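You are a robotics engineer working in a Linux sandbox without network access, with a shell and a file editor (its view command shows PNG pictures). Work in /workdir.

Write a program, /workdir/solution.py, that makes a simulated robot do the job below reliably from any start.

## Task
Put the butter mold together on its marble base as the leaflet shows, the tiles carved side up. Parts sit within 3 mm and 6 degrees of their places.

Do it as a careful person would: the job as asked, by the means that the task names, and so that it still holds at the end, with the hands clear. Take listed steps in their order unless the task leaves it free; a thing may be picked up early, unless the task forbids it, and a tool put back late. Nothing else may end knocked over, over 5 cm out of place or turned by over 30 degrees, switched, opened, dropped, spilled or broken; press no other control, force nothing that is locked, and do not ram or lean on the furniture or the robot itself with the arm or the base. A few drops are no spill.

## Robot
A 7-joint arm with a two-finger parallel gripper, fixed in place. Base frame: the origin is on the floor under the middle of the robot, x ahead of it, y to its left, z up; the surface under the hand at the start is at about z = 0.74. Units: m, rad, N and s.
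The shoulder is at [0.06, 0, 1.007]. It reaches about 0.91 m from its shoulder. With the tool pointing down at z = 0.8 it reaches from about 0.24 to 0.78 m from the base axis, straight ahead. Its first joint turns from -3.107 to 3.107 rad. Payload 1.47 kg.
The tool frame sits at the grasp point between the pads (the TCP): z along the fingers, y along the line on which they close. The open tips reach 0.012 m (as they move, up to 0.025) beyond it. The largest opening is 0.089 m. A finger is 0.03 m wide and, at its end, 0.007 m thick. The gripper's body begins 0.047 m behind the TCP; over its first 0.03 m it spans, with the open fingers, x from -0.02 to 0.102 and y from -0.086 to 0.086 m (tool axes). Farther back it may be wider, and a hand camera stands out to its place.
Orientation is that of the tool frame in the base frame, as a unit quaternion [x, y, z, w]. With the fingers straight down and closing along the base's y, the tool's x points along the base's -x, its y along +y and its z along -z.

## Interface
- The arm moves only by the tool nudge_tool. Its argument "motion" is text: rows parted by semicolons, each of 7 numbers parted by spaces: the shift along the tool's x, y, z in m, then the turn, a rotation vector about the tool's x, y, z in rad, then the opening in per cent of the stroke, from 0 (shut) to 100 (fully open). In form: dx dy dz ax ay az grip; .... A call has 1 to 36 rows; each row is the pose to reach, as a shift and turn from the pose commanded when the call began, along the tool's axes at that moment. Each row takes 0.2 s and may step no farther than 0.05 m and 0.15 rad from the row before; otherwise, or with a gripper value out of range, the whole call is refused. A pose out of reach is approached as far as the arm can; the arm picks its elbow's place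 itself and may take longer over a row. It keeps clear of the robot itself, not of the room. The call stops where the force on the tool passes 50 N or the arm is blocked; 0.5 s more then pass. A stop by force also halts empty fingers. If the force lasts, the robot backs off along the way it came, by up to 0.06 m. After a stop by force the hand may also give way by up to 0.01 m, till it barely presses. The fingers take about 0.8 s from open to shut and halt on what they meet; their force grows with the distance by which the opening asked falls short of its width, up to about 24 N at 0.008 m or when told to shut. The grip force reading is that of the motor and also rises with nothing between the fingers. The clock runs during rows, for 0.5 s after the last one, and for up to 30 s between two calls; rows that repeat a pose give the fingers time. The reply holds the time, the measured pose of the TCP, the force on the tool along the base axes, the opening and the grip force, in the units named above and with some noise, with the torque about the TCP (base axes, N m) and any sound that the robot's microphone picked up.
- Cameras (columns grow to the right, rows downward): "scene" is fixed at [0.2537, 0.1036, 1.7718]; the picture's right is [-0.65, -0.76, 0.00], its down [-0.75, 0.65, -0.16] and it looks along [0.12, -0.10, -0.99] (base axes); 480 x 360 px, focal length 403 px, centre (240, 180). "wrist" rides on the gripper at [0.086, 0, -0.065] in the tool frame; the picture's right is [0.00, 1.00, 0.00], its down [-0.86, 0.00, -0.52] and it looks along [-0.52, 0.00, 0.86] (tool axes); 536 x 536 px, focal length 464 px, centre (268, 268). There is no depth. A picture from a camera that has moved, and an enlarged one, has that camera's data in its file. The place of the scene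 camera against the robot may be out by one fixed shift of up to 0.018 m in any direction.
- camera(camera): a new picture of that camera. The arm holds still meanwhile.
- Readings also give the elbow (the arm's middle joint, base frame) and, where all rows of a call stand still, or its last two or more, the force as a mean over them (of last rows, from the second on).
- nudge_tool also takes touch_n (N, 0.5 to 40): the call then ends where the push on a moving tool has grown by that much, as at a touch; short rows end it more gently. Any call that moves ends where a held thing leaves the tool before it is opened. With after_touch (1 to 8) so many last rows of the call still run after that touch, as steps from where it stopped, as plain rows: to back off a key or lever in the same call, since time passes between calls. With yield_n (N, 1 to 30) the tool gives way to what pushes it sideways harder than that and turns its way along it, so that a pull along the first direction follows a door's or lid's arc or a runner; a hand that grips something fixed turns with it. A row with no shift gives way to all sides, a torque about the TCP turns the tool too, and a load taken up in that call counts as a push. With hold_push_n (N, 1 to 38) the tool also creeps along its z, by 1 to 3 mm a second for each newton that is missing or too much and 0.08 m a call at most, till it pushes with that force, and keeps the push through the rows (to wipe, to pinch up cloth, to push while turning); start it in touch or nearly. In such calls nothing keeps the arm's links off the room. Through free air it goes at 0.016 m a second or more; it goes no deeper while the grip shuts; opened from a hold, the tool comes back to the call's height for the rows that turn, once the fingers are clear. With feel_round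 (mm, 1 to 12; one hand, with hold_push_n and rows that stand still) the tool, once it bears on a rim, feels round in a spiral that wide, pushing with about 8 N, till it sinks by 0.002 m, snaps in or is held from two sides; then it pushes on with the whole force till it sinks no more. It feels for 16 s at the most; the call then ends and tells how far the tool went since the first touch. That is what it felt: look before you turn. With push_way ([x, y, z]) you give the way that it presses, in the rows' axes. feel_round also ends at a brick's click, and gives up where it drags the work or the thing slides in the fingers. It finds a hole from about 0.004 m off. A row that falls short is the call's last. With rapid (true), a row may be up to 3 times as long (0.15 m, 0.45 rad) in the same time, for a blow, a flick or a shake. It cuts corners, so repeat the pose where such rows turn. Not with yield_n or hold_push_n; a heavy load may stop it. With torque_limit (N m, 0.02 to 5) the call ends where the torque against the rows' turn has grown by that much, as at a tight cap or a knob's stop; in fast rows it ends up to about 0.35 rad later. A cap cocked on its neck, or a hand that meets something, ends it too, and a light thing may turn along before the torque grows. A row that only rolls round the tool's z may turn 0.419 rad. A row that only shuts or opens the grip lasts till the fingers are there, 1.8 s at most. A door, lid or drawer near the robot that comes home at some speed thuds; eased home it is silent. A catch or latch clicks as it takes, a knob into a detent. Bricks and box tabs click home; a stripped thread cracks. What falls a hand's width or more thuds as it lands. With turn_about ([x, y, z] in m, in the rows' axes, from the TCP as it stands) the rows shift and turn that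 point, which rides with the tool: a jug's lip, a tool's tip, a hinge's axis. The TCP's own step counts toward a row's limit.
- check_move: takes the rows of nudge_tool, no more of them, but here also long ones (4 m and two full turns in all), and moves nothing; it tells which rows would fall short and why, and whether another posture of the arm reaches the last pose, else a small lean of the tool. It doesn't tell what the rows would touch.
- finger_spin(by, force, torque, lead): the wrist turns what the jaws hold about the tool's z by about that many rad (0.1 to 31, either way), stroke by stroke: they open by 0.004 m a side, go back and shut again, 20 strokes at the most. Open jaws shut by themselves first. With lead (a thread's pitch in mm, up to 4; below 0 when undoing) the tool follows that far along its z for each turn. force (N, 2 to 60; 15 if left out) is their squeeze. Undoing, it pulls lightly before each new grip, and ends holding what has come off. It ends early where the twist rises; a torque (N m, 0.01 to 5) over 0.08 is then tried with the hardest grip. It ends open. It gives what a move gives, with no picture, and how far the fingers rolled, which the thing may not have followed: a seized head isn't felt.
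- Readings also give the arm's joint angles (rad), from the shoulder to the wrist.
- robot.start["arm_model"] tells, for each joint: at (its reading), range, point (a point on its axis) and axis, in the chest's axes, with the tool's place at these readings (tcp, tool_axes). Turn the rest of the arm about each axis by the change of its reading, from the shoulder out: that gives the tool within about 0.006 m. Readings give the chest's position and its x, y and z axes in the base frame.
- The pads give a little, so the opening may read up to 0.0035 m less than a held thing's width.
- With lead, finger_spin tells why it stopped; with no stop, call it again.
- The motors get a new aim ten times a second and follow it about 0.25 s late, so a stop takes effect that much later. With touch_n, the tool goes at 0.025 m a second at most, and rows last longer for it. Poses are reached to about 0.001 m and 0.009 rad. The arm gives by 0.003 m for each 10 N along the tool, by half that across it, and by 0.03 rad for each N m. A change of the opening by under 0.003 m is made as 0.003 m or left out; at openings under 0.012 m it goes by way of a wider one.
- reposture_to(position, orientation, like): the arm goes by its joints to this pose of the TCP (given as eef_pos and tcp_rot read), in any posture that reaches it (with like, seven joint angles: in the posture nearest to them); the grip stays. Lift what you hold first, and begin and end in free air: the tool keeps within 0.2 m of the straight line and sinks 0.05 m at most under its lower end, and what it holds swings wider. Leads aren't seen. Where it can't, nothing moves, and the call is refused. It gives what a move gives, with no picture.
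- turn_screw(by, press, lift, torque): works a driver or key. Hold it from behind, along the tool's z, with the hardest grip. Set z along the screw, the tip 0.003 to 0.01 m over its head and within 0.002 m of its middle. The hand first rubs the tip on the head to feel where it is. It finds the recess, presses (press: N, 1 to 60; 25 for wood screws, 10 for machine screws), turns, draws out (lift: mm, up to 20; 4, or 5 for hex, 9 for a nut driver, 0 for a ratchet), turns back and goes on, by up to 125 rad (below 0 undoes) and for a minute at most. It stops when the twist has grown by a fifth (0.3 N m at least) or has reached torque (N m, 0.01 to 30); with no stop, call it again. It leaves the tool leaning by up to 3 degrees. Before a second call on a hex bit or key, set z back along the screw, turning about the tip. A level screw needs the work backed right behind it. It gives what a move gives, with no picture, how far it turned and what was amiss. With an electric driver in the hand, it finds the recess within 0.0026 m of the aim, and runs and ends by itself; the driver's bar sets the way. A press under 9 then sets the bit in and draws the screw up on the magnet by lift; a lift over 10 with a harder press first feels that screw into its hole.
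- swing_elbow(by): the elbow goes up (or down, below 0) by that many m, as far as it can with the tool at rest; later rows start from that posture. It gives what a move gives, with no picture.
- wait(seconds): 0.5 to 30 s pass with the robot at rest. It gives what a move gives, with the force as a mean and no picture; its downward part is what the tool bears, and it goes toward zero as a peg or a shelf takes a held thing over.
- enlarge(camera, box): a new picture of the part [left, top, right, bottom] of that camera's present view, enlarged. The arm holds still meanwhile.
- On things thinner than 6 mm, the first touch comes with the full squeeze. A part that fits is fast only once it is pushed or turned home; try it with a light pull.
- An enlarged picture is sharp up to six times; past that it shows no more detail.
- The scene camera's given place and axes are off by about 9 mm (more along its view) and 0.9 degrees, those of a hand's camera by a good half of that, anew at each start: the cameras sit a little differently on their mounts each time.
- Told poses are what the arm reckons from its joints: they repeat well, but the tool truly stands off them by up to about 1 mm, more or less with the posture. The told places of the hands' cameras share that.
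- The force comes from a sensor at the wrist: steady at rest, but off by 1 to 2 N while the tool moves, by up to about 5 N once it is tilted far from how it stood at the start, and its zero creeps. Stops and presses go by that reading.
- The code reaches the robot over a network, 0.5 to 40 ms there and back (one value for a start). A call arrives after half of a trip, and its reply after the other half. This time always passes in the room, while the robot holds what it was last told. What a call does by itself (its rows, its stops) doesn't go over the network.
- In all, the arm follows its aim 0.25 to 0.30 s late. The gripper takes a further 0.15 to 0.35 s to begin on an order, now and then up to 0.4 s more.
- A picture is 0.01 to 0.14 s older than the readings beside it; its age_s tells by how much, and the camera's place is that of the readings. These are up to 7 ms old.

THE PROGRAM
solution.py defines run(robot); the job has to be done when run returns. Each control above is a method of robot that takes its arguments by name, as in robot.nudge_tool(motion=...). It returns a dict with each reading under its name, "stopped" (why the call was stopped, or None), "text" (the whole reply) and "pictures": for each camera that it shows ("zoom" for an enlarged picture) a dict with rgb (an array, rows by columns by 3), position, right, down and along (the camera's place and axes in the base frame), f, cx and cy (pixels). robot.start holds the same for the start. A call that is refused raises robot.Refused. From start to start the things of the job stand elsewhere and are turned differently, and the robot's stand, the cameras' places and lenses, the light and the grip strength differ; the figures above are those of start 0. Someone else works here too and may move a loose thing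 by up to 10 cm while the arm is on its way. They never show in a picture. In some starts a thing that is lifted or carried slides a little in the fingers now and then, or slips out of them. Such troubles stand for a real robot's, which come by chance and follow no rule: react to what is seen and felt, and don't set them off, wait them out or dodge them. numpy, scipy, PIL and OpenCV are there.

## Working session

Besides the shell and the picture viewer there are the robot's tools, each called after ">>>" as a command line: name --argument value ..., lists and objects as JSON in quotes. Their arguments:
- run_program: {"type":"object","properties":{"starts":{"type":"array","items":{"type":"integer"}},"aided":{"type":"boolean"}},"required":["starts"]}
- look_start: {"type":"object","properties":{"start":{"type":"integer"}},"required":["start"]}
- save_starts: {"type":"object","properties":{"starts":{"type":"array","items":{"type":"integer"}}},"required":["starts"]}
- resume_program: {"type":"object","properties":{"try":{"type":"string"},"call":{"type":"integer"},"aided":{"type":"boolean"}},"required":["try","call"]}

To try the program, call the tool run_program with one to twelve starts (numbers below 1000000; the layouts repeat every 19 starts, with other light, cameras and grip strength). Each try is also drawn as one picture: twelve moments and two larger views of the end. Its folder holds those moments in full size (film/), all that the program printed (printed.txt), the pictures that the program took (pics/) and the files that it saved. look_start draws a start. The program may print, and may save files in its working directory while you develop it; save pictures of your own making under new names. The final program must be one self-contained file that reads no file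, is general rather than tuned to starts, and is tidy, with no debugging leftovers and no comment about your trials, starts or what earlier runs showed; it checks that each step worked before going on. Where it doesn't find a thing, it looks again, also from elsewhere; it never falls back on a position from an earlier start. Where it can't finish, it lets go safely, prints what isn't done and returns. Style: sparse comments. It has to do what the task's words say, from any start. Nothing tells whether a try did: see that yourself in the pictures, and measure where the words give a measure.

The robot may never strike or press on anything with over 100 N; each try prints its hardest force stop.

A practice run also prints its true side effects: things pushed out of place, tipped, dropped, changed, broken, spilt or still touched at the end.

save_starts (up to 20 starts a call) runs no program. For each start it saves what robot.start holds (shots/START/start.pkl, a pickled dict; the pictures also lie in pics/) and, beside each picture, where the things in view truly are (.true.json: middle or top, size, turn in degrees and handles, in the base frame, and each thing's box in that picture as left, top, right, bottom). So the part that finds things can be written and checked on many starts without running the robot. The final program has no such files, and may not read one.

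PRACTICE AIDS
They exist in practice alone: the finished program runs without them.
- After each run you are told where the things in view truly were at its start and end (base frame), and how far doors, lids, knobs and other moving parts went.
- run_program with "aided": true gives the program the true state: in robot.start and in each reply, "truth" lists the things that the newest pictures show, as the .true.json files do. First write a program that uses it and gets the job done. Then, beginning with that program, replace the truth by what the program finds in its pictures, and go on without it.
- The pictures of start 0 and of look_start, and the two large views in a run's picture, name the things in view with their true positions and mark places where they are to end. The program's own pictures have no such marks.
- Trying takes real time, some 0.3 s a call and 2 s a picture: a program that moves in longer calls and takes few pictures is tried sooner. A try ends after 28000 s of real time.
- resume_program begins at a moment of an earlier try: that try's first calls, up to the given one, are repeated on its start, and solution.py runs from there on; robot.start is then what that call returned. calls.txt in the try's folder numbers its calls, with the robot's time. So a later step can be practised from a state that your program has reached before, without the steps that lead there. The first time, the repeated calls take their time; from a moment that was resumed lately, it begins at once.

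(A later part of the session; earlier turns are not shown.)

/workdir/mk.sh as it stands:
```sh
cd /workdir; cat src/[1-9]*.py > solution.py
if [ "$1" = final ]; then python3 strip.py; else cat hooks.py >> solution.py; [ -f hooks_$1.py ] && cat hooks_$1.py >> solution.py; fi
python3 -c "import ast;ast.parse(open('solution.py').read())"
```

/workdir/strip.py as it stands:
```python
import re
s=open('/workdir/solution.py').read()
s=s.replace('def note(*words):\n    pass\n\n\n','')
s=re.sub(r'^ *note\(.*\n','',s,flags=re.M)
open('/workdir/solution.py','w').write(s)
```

```bash
cd /workdir && sh mk.sh final && python3 lint.py; awk 'length>120' solution.py; grep -n "note\b" solution.py; wc solution.py; sed -n 1,620p solution.py
```

```text
unused __lt__
attrs set()
undefined k top
undefined axis top
undefined i top
 2012 12485 99462 solution.py
"""Assembles the butter mold: model-based vision with the wrist camera, guarded insertions."""
from contextlib import suppress
from functools import cached_property, lru_cache
from itertools import permutations, product

import cv2
import numpy as np
from scipy.ndimage import label
from scipy.optimize import least_squares
from scipy.spatial.transform import Rotation

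MM = 0.001
X, Y, Z = np.eye(3)


# ---------------------------------------------------------------- geometry

def first(items):
    return items[0]


def wrap(a):
    return (a + np.pi) % (2 * np.pi) - np.pi


def rot(v):
    return cv2.Rodrigues(np.asarray(v, float))[0]


def rotvec(R):
    return Rotation.from_matrix(R).as_rotvec()


def nearest_rotation(M):
    U, _, V = np.linalg.svd(M)
    return U @ V


def pose(p=(0, 0, 0), R=None):
    T = np.eye(4)
    T[:3, 3] = p
    if R is not None:
        T[:3, :3] = R
    return T


def upright(x, y, z, yaw=0.0):
    return pose((x, y, z), rot(Z * yaw))


def inv(T):
    return pose(-T[:3, :3].T @ T[:3, 3], T[:3, :3].T)


def apply(T, points):
    return np.asarray(points) @ T[:3, :3].T + T[:3, 3]


def twist(v):
    return pose(v[:3], rot(v[3:6]))


def untwist(T):
    return np.r_[T[:3, 3], rotvec(T[:3, :3])]


def shifted(T, d):
    return pose(T[:3, 3] + d, T[:3, :3])


def unit(v):
    return v / np.maximum(np.linalg.norm(v, axis=-1, keepdims=True), 1e-12)


def heading(T):
    return np.arctan2(T[1, 0], T[0, 0])


def box_corners(boxes):
    return boxes[:, np.array([[i, j, k] for i in (0, 1) for j in (0, 1) for k in (0, 1)]), np.arange(3)]


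def lattice(lo, hi, step, inset=0.0):
    rows = [np.linspace(a + inset, b - inset, int((b - a) / step) + 2) for a, b in zip(lo, hi)]
    return np.stack(np.meshgrid(*rows, indexing="ij"), -1).reshape(-1, len(rows))


class Shape:
    """A rigid body, given in mm, as solid boxes and as points along the edges that show in a picture."""

    def __init__(self, step=1.7, least=1):
        self.step, self.least, self._rows, self._boxes, self._cores = step, least, [], [], []

    def edge(self, a, b, n1, n2, radius=0.0, kind=0, margin=0.8):
        a, b = np.array(a, float), np.array(b, float)
        length = np.linalg.norm(b - a)
        along = (b - a) / length
        count = max(self.least, int(length / self.step + 0.371))
        for s in margin + (length - 2 * margin) * (np.arange(count) + 0.5) / count:
            self._rows.append(np.r_[(a + s * along) * MM, along, n1, n2, radius * MM, kind])

    def solid(self, lo, hi, rounding=0.0):
        self._boxes.append(np.array([lo, hi], float) * MM)
        self._cores.append(np.array([np.add(lo, rounding), np.subtract(hi, rounding)]) * MM)

    def box(self, lo, hi, radius=0.0):
        self.solid(lo, hi, 0.3 * radius)
        ends = np.array([np.array(lo) + radius, np.array(hi) - radius], float)
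        for k in range(3):
            i, j = (k + 1) % 3, (k + 2) % 3
            for si in (0, 1):
                for sj in (0, 1):
                    a, b = ends.copy()
                    a[i] = b[i] = ends[si, i]
                    a[j] = b[j] = ends[sj, j]
                    self.edge(a, b, np.eye(3)[i] * (2 * si - 1), np.eye(3)[j] * (2 * sj - 1), radius, int(radius > 0))

    def prism(self, outline, z0, z1):
        """Edges of an upright prism whose outline runs anticlockwise."""
        pts = np.c_[outline, np.zeros(len(outline))]
        normals = [np.cross(unit(b - a), Z) for a, b in zip(pts, np.roll(pts, -1, 0))]
        for i, (a, b) in enumerate(zip(pts, np.roll(pts, -1, 0))):
            self.edge(a + z1 * Z, b + z1 * Z, normals[i], Z)
            self.edge(a + z0 * Z, b + z0 * Z, normals[i], -Z)
            if np.cross(normals[i - 1], normals[i])[2] > 0:
                self.edge(a + z0 * Z, a + z1 * Z, normals[i - 1], normals[i])

    def rim(self, outline, z, normal=Z):
        pts = np.c_[outline, np.full(len(outline), z)]
        for a, b in zip(pts, np.roll(pts, -1, 0)):
            self.edge(a, b, normal, normal)

    def hole(self, x, y, z, radius, normal=Z):
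        for a in np.arange(16) * np.pi / 8:
            c, s = np.cos(a), np.sin(a)
            self._rows.append(np.r_[np.array([x + radius * c, y + radius * s, z]) * MM, -s, c, 0, normal, normal, 0, 0])

    def pin(self, x, y, z0, z1, radius):
        self.solid((x - 0.7 * radius, y - 0.7 * radius, z0), (x + 0.7 * radius, y + 0.7 * radius, z1))
        for side in (1, -1):
            self.edge((x, y, z0), (x, y, z1), X, X, side * radius, 2)

    def done(self):
        rows = np.array(self._rows).reshape(-1, 14)
        self.points, self.along, self.n1, self.n2 = (rows[:, i:i + 3] for i in (0, 3, 6, 9))
        self.radius, self.kind = rows[:, 12], rows[:, 13]
        self.boxes, self.cores = np.array(self._boxes), np.array(self._cores)
        self.lo, self.hi = self.boxes[:, 0].min(0), self.boxes[:, 1].max(0)
        self.bulk = self.boxes[np.prod(self.boxes[:, 1] - self.boxes[:, 0], axis=1) > 1e-6]
        return self

    def inner_points(self, depth):
        """Points spread through the body, but for its pins, that deep under its surface."""
        return np.concatenate([lattice(lo, hi, 0.018, depth) for lo, hi in self.bulk])

    def encloses(self, points):
        """Which of the points, given in the body's own frame, lie well inside it."""
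        points = points[:, None]
        return ((points > self.bulk[:, 0] + MM) & (points < self.bulk[:, 1] - MM)).all(2).any(1)

    def contour(self, eye):
        """Edge points and their directions as seen from a point in the body's own frame."""
        ray = unit(eye - self.points)
        f1, f2 = (ray * self.n1).sum(1), (ray * self.n2).sum(1)
        out = unit(np.cross(self.along, ray))
        out *= np.where((self.kind == 1) & ((out * (self.n1 + self.n2)).sum(1) < 0), -1, 1)[:, None]
        crease = (self.kind == 1) & (np.minimum(f1, f2) > 0.15) & (self.radius < 1.1 * MM)
        out[crease] = unit(self.n1 + self.n2)[crease]
        keep = np.select([self.kind == 0, self.kind == 1], [np.maximum(f1, f2) > 0.05, crease | (f1 * f2 < 0)], True)
        keep &= np.abs((ray * self.along).sum(1)) < 0.97
        return (self.points + out * self.radius[:, None])[keep], self.along[keep]

    def hides(self, eye, points, grow=0.0):
        """Which of the points lie behind this body, all in the body's own frame."""
        d = points - eye
        d = np.where(np.abs(d) < 1e-9, 1e-9, d)[:, None]
        boxes = self.boxes if grow > 0 else self.cores
        t0, t1 = (boxes[:, 0] - grow - eye) / d, (boxes[:, 1] + grow - eye) / d
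        near, far = np.minimum(t0, t1).max(2), np.maximum(t0, t1).min(2)
        return ((near < far) & (far > 0) & (near < 1 - 4 * max(grow, 0) / np.linalg.norm(d, axis=2))).any(1)


def rectangle(x, y, hx, hy):
    return [(x - hx, y - hy), (x + hx, y - hy), (x + hx, y + hy), (x - hx, y + hy)]


# ---------------------------------------------------------------- the kit (mm; origin under the middle)

SLAB_TOP, RECESS_DEPTH, PITCH, PIN_X, PIN_Y, END_X, WALL = 22.0, 3.0, 47.0, 89.0, 27.5, 72.5, 48.0


def base_shape():
    s = Shape(2.5)
    s.solid((-120, -60, 0), (120, 60, SLAB_TOP - RECESS_DEPTH))
    s.rim(rectangle(0, 0, 120, 60), SLAB_TOP)
    for i in (-1, 0, 1):
        s.rim(rectangle(i * PITCH, 0, 21, 21), SLAB_TOP)
    for i in (-1, 1):
        s.solid((-120, min(21 * i, 60 * i), 0), (120, max(21 * i, 60 * i), SLAB_TOP))
        s.solid((min(68 * i, 120 * i), -60, 0), (max(68 * i, 120 * i), 60, SLAB_TOP))
        for j in (-1, 1):
            s.pin(i * PIN_X, j * PIN_Y, SLAB_TOP, SLAB_TOP + 11, 2.75)
            s.solid((i * PIN_X - 1.5, j * PIN_Y - 1.5, SLAB_TOP), (i * PIN_X + 1.5, j * PIN_Y + 1.5, SLAB_TOP + 14))
    return s.done()


def side_shape():
    """The grooves face -y."""
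    s = Shape()
    grooves = [(-END_X, 4.95), (-PITCH / 2, 2.9), (PITCH / 2, 2.9), (END_X, 4.95)]
    outline = [(-99, -6.5)]
    for x, half in grooves:
        outline += [(x - half, -6.5), (x - half, -2.7), (x + half, -2.7), (x + half, -6.5)]
    s.prism(outline + [(99, -6.5), (99, 6.5), (-99, 6.5)], 0, WALL)
    s.solid((-99, -2.7, 0), (99, 6.5, WALL))
    cuts = [-99] + [x + k * half for x, half in grooves for k in (-1, 1)] + [99]
    for x0, x1 in zip(cuts[::2], cuts[1::2]):
        s.solid((x0, -6.5, 0), (x1, 6.5, WALL))
    for i in (-1, 1):
        s.hole(i * PIN_X, 0, WALL, 3.15)
        s.hole(i * PIN_X, 0, 0, 3.15, -Z)
    return s.done()


def block_shape(x, y, z, radius):
    s = Shape(1.4, 14)
    s.box((-x / 2, -y / 2, 0), (x / 2, y / 2, z), radius)
    return s.done()


def clamp_shape():
    s = Shape(1.4, 12)
    s.box((-34, -6, 18), (34, 6, 30), 1.9)
    for i in (-1, 1):
        s.pin(i * PIN_Y, 0, 2, 18, 2.8)
        s.solid((i * PIN_Y - 1.5, -1.5, 0), (i * PIN_Y + 1.5, 1.5, 2))
    return s.done()


def presser_shape():
    s = Shape()
    for i in (-1, 0, 1):
        s.box((i * PITCH - 20.3, -20.3, 0), (i * PITCH + 20.3, 20.3, 40), 1.5)
    s.box((-70, -11, 40), (70, 11, 58), 4.0)
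    return s.done()


def holder_shape():
    s = Shape(3.0)
    s.solid((-120, -40, 0), (120, 40, 5))
    slots = [(-20, 3.25), (20, 3.25), (60, 5.3), (100, 5.3)]
    cuts = [-120] + [x + k * half for x, half in slots for k in (-1, 1)] + [120]
    for x0, x1 in zip(cuts[::2], cuts[1::2]):
        s.solid((x0, -40, 0), (x1, 40, 16))
        s.rim(rectangle((x0 + x1) / 2, 0, (x1 - x0) / 2, 40), 16)
    for x, y in product((-100, -60), (-PIN_Y, PIN_Y)):
        s.hole(x, y, 16, 3.9)
    return s.done()


SHAPES = {
    "base": base_shape(),
    "holder": holder_shape(),
    "tile": block_shape(40.8, 40.8, 16, 1.0),
    "side": side_shape(),
    "end": block_shape(49.2, 9, 48, 0.8),
    "divider": block_shape(49.2, 5, 48, 0.6),
    "clamp": clamp_shape(),
    "presser": presser_shape(),
}


def spun(kind, axis, angle=np.pi):
    middle = Z * SHAPES[kind].hi[2] / 2
    return pose(middle) @ pose(R=rot(axis * angle)) @ pose(-middle)


BOARDS = ("end", "divider")
SYMMETRIES = {
    "tile": [spun("tile", Z, k * np.pi / 2) for k in range(4)],
    "side": [np.eye(4), spun("side", Y)],
    "end": [np.eye(4)] + [spun("end", axis) for axis in (X, Y, Z)],
    "divider": [np.eye(4)] + [spun("divider", axis) for axis in (X, Y, Z)],
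    "clamp": [np.eye(4), spun("clamp", Z)],
    "presser": [np.eye(4), spun("presser", Z)],
}

# The leaflet's steps: each kind's seats (x, y, z over the slab, turn) and how far a part slides in.
STEPS = {
    "tile": ([(i * PITCH, 0, -RECESS_DEPTH, 0) for i in (-1, 0, 1)], RECESS_DEPTH),
    "side": ([(0, PIN_Y, 0, 0), (0, -PIN_Y, 0, np.pi)], 14.0),
    "end": ([(i * END_X, 0, 0, np.pi / 2) for i in (-1, 1)], WALL),
    "divider": ([(i * PITCH / 2, 0, 0, np.pi / 2) for i in (-1, 1)], WALL),
    "clamp": ([(i * PIN_X, 0, WALL - 18, np.pi / 2) for i in (-1, 1)], 18.0),
    "presser": ([(0, 0, 16 - RECESS_DEPTH, 0)], WALL - 16 + RECESS_DEPTH),
}


def seat_on_base(kind, index):
    x, y, z, turn = STEPS[kind][0][index]
    return upright(x * MM, y * MM, (z + SLAB_TOP) * MM, turn)


# Ways in which a part can lie, by the body axis that points up.
UP = {"+z": np.eye(3), "-z": rot(X * np.pi), "+y": rot(X * np.pi / 2), "-y": rot(-X * np.pi / 2),
      "+x": rot(-Y * np.pi / 2), "-x": rot(Y * np.pi / 2)}


def up_side(T):
    return max(UP, key=lambda up: UP[up][2] @ T[2, :3])


def lying(kind, up):
    """The pose of a part that lies on the level z = 0 with its middle over the origin."""
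    corners = box_corners(SHAPES[kind].boxes).reshape(-1, 3) @ UP[up].T
    lo, hi = corners.min(0), corners.max(0)
    return pose((-(lo[0] + hi[0]) / 2, -(lo[1] + hi[1]) / 2, -lo[2]), UP[up])


def at_rest(body, level):
    """The nearest pose in which a body lies squarely on a level."""
    rest = lying(body.kind, up_side(body.T))
    turn = body.T[:3, :3] @ rest[:3, :3].T
    return upright(*body.centre[:2], level, np.arctan2(turn[1, 0] - turn[0, 1], turn[0, 0] + turn[1, 1])) @ rest


def tip_reach(opening):
    return np.interp(opening / MM, [0, 13, 30.7, 40.8, 48.8, 57.9, 70.7, 88.8],
                     [24.5, 25.5, 25.3, 24.4, 23.2, 21.7, 18.6, 12.5]) * MM


def hand_shape(opening):
    """The gripper in the tool frame; its first six boxes are the fingers."""
    s, half, tip = Shape(), opening / MM / 2, tip_reach(opening) / MM
    for x, thick, z0, z1 in ((15, 7.5, tip - 17, tip), (16, 14, tip - 38, tip - 17), (16, 24, tip - 58, tip - 38)):
        s.solid((-x, half, z0), (x, half + thick, z1))
        s.solid((-x, -half - thick, z0), (x, -half, z1))
    span = np.interp(half, [10, 27.5, 44.5], [60, 74, 86])
    s.solid((-12, -span, -90), (12, span, tip - 58))
    s.solid((-26, -50, -85), (26, 50, -47))
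    s.solid((-54, -54, -170), (46, 54, -85))
    s.solid((70, -18, -110), (114, 18, -62))
    s.solid((-42, -42, -300), (42, 42, -170))
    return s.done()


class Body:
    def __init__(self, kind, T, shape=None):
        self.kind, self.shape, self.T = kind, shape or SHAPES[kind], T
        self.seat, self.sure = None, False

    @property
    def centre(self):
        return apply(self.T, (self.shape.lo + self.shape.hi) / 2)

    @property
    def corners(self):
        return apply(self.T, box_corners(self.shape.boxes))

    def slices(self):
        """The corners of its boxes, those of a tilted body cut into steps."""
        if np.abs(self.T[2, :3]).max() > 0.998:
            return self.corners
        cuts = [np.linspace(lo, hi, 5).T for lo, hi in self.shape.boxes]
        cells = [[c[range(3), i], c[range(3), np.add(i, 1)]] for c in cuts for i in product(range(4), repeat=3)]
        return apply(self.T, box_corners(np.array(cells)))


# ---------------------------------------------------------------- pictures and edge fitting

SPREADS = (3.0, 2.0, 1.4, 1.2)


def sample(image, uv):
    uv = np.asarray(uv, np.float32)
    flat = uv.reshape(1, -1, 2)
    parts = [cv2.remap(image, flat[:, i:i + 30000], None, cv2.INTER_LINEAR, borderMode=cv2.BORDER_REPLICATE)[0]
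             for i in range(0, flat.shape[1], 30000)]
    return np.concatenate(parts or [np.zeros(0)]).reshape(uv.shape[:-1] + image.shape[2:])


def disc(radius):
    return cv2.getStructuringElement(cv2.MORPH_ELLIPSE, (2 * radius + 1,) * 2)


def edge_field(image):
    """Edge strength from 0 to 1, with twice the angle of the edge's normal as its phase."""
    gx, gy = (cv2.Sobel(image, cv2.CV_32F, i, 1 - i, scale=0.25) for i in (1, 0))
    field = (gx * gx - gy * gy).sum(2) + 2j * (gx * gy).sum(2)
    size = np.abs(field) + 1e-6
    return (field / size * np.tanh(np.sqrt(size) / (image.mean(2) + 20) / 0.15)).astype(np.complex64)


def direction_bins(field, slack):
    """Edge strength from 0 to 255 in eight directions, widened by some pixels."""
    size = np.abs(field) + 1e-6
    layers = (size * np.maximum((field * np.exp(-0.25j * np.pi * k)).real / size, 0) ** 3 for k in range(8))
    return np.array([cv2.GaussianBlur(cv2.dilate(np.uint8(255 * m), disc(slack)), (0, 0), 1.0) for m in layers])


def direction_of(normal):
    return np.round(np.arctan2(normal[:, 1], normal[:, 0]) * 8 / np.pi).astype(int) % 8


class Lens:
    """What is learnt about the wrist camera: its place on the tool, its error, the table's colour."""

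    def __init__(self):
        self.mount, self.error, self.white = np.eye(4), np.eye(4), np.zeros(2)
        self._mounts = []

    def learn_mount(self, mount):
        self._mounts.append(mount)
        mean = np.mean(self._mounts, 0)
        self.mount = pose(mean[:3, 3], nearest_rotation(mean[:3, :3]))

    def balance(self, views):
        chroma = np.concatenate([v.chroma[::6, ::6].reshape(-1, 2) for v in views])
        light = np.concatenate([v.image[::6, ::6].max(2).ravel() for v in views])
        usable = light < 250
        self.white = np.median(chroma[usable & (light > np.median(light[usable]))], 0)


class View:
    def __init__(self, picture, lens, opening):
        self.lens, self.f = lens, picture["f"]
        self.middle = np.array([picture["cx"], picture["cy"]]) - 0.5
        axes = np.stack([picture["right"], picture["down"], picture["along"]], 1)
        self.told = pose(picture["position"], nearest_rotation(axes))
        self.image = cv2.GaussianBlur(np.asarray(picture["rgb"], np.float32), (0, 0), 0.7)
        self.size = np.array(self.image.shape[1::-1])
        self.hand_shape = hand_shape(opening)
        self.hand_shape.boxes = self.hand_shape.boxes[:6]

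    @property
    def T(self):
        return self.told @ self.lens.error

    @property
    def tool(self):
        return self.told @ inv(self.lens.mount)

    @property
    def fingers(self):
        return Body("hand", self.tool, self.hand_shape)

    @property
    def chroma(self):
        return -np.diff(np.log(cv2.GaussianBlur(self.image, (0, 0), 0.7) + 3), axis=2)

    @cached_property
    def wood(self):
        a, b = np.moveaxis(self.chroma - self.lens.white, 2, 0)
        return np.clip((np.minimum(a + b, 3 * a) - 0.2) / 0.2, 0, 1).astype(np.float32)

    @cached_property
    def bins(self):
        return direction_bins(edge_field(self.image), 2)

    def hide(self, load):
        """Counts a held part, given in the tool frame, as a piece of the fingers."""
        corners = load.corners
        self.hand_shape.boxes = np.r_[self.hand_shape.boxes, np.stack([corners.min(1), corners.max(1)], 1)]

    def project(self, points):
        P = apply(inv(self.T), points)
        return P[..., :2] / np.maximum(P[..., 2:], 1e-3) * self.f + self.middle

    def shows(self, points, blockers=(), border=4):
        uv, eye = self.project(points), self.T[:3, 3]
        seen = ((uv > border) & (uv < self.size - 1 - border)).all(1)
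        for body, grow in [(b, 0.4 * MM) for b in blockers] + [(self.fingers, 1.5 * MM)]:
            back = inv(body.T)
            seen[seen] = ~body.shape.hides(apply(back, eye), apply(back, points[seen]), grow)
        return seen

    def mask(self, bodies):
        """1 where neither the fingers nor these bodies cover the picture."""
        free = np.ones(self.image.shape[:2], np.uint8)
        for body in list(bodies) + [self.fingers]:
            for corners in apply(body.T, box_corners(body.shape.boxes + [[-2 * MM], [2 * MM]])):
                uv = np.clip(self.project(corners), -4000, 4000)
                cv2.fillConvexPoly(free, cv2.convexHull(uv.astype(np.int32)), 0)
        return free

    def outline(self, bodies, blockers=()):
        """Visible edge points of the bodies, their pixels and the edges' normals in the picture."""
        points, along = [], []
        for body in bodies:
            eye = apply(inv(body.T), self.T[:3, 3])
            P, D = body.shape.contour(eye)
            keep = ~body.shape.hides(eye, P, -0.15 * MM)
            P, D = apply(body.T, P[keep]), D[keep] @ body.T[:3, :3].T
            keep = self.shows(P, [b for b in list(bodies) + list(blockers) if b is not body])
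            points.append(P[keep])
            along.append(D[keep])
        points, along = np.concatenate(points), np.concatenate(along)
        uv = self.project(points)
        tangent = unit(self.project(points + 1e-4 * along) - uv)
        return points, uv, np.c_[-tangent[:, 1], tangent[:, 0]]

    def match(self, uv, normal, spread):
        """Offsets in pixels to the likeliest edge along each normal, and whether there is one."""
        steps = np.arange(-np.ceil(2 * spread + 1), np.ceil(2 * spread + 1) + 0.1, 0.5)
        line = uv[:, None] + normal[:, None] * steps[None, :, None]
        across = np.c_[-normal[:, 1], normal[:, 0]][:, None]
        profile = sum(sample(self.image, line + s * across) for s in (-1.5, 0, 1.5)) / 3
        slope = np.linalg.norm(profile[:, 2:] - profile[:, :-2], axis=2)
        left, mid, right, steps = slope[:, :-2], slope[:, 1:-1], slope[:, 2:], steps[2:-2]
        contrast = mid / (profile[:, 2:-2].mean(2) + 20)
        peak = (mid >= right) & (mid > left) & (contrast > 0.035)
        merit = peak * np.minimum(contrast, 0.2) * np.exp(-(steps / spread) ** 2 / 2)
        best = np.arange(len(uv)), merit.argmax(1)
        a, b, c = left[best], mid[best], right[best]
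        return steps[best[1]] + 0.25 * (a - c) / np.minimum(a - 2 * b + c, -1e-9), merit[best] > 0.003

    def jacobian(self, points, normal, frame):
        """How far the edge points move along their normals for a small twist in the frame."""
        P = apply(inv(self.T), points)
        g = np.c_[normal, -(normal * P[:, :2]).sum(1) / P[:, 2]] * self.f / P[:, 2:]
        g = g @ self.T[:3, :3].T @ frame[:3, :3]
        return np.c_[g, np.cross(apply(inv(frame), points), g)]


def moved(bodies, D):
    return [Body(b.kind, D @ b.T, b.shape) for b in bodies]


def search(bodies, views, frame, reach, blockers=()):
    """The twist in the frame, on a grid within reach, that best lays the bodies' edges on the pictures'."""
    sets = []
    for view in views:
        points, _, normal = view.outline(bodies, blockers)
        if len(points) >= 10:
            pick = np.linspace(0, len(points) - 1, min(len(points), 160)).astype(int)
            sets.append((view, points[pick], normal[pick]))
    if not sets:
        return np.eye(4)
    rate = np.max([np.percentile(np.abs(v.jacobian(P, n, frame)), 85, axis=0) for v, P, n in sets], 0)
    counts = np.ceil(np.array(reach) * rate / 3.5).astype(int)
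    while np.prod(2 * counts + 1.0) > 25000:
        counts[counts.argmax()] -= 1
    grid = np.stack(np.meshgrid(*[np.linspace(-r, r, 2 * c + 1) if c else [0.0] for r, c in zip(reach, counts)]), -1)
    grid = grid.reshape(-1, 6)
    turns = Rotation.from_rotvec(grid[:, 3:]).as_matrix().astype(np.float32)
    score = np.zeros(len(grid))
    for (view, points, normal), i in product(sets, range(0, len(grid), 2000)):
        C, batch = (inv(view.T) @ frame).astype(np.float32), slice(i, i + 2000)
        P = apply(inv(frame), points).astype(np.float32) @ (C[:3, :3] @ turns[batch]).transpose(0, 2, 1)
        P += apply(C, grid[batch, :3]).astype(np.float32)[:, None]
        uv = np.clip(P[..., :2] / P[..., 2:] * view.f + view.middle + 0.5, 0, view.size - 1).astype(int)
        score[batch] += view.bins[direction_of(normal), uv[..., 1], uv[..., 0]].sum(1)
    score *= 1 - 0.04 * np.linalg.norm(grid / np.maximum(reach, 1e-9), axis=1)
    return frame @ twist(grid[score.argmax()]) @ inv(frame)


class Fit:
    """Moves the bodies as one until their edges lie on those in the pictures.

    sigma is the uncertainty of their pose as a twist in the frame; D is the move found, support the share of
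    their visible edge points that then lie on an edge, count the number of those points; cross_support counts
    only the edges that run across the picture.
    """

    def __init__(self, bodies, views, frame, sigma, blockers=(), reach=None, spreads=SPREADS):
        D = np.eye(4) if reach is None else search(bodies, views, frame, reach, blockers)
        prior = np.diag(1 / np.square(sigma))
        for spread in spreads + (None,):
            H, b, hits = np.zeros((6, 6)), np.zeros(6), [np.zeros((0, 2), bool)]
            for view in views:
                points, uv, normal = view.outline(moved(bodies, D), blockers)
                if len(points) < 10:
                    continue
                offset, found = view.match(uv, normal, spread or 1.0)
                hits.append(np.c_[found & (np.abs(offset) < 0.9), np.abs(normal[:, 1]) > 0.9])
                J = view.jacobian(points, normal, frame)
                weight = found / (1 + (offset / (0.35 * (spread or 1.0))) ** 2) * min(1, 300 / len(points)) / 2
                H += J.T @ (J * weight[:, None])
                b += J.T @ (weight * np.where(found, offset, 0))
            if spread:
                step = np.linalg.solve(H + prior, b - prior @ untwist(inv(frame) @ D @ frame))
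                D = frame @ twist(step) @ inv(frame) @ D
        hits, across = np.concatenate(hits).T
        self.D, self.information, self.count = D, H, len(hits)
        self.support, self.cross_support = hits.sum() / max(len(hits), 1), hits[across].sum() / (across.sum() + 4)
        self.twist = untwist(inv(frame) @ D @ frame)


def calibrate(lens, base, views):
    """Solves for the camera's error and the base's pose from pictures of the base."""
    for reach in ([0.012, 0.012, 0, 0, 0, 0.03], None):
        seen = []
        for view in views:
            frame = shifted(base.T, Z * SLAB_TOP * MM)
            fit = Fit([base], [view], frame, [0.02, 0.02, 0.01, 0.03, 0.03, 0.05], reach=reach)
            if fit.support > 0.45 and fit.count > 200:
                cover = np.linalg.inv(fit.information + np.eye(6)) + np.diag([0.3 * MM] * 3 + [0.0012] * 3) ** 2
                seen.append((view, inv(view.T) @ fit.D @ frame, np.linalg.cholesky(np.linalg.inv(cover)).T))
        if len(seen) < 4:
            return False

        def misfit(x):
            rows = [W @ untwist(inv(frame @ twist(x[6:])) @ v.told @ twist(x[:6]) @ T) for v, T, W in seen]
            level = (frame @ twist(x[6:]))[2, :2] / 0.002
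            return np.r_[np.concatenate(rows), x[:3] / 0.006, x[3:6] / 0.012, level]

        x = least_squares(misfit, np.r_[untwist(lens.error), np.zeros(6)], loss="soft_l1", x_scale=MM).x
        lens.error, top = twist(x[:6]), frame @ twist(x[6:])
        base.T = upright(*top[:3, 3] - Z * SLAB_TOP * MM, heading(top))
    return True


# ---------------------------------------------------------------- finding things

CELL = 2 * MM


class Chart:
    """What the pictures show on one level, as seen from straight above."""
```

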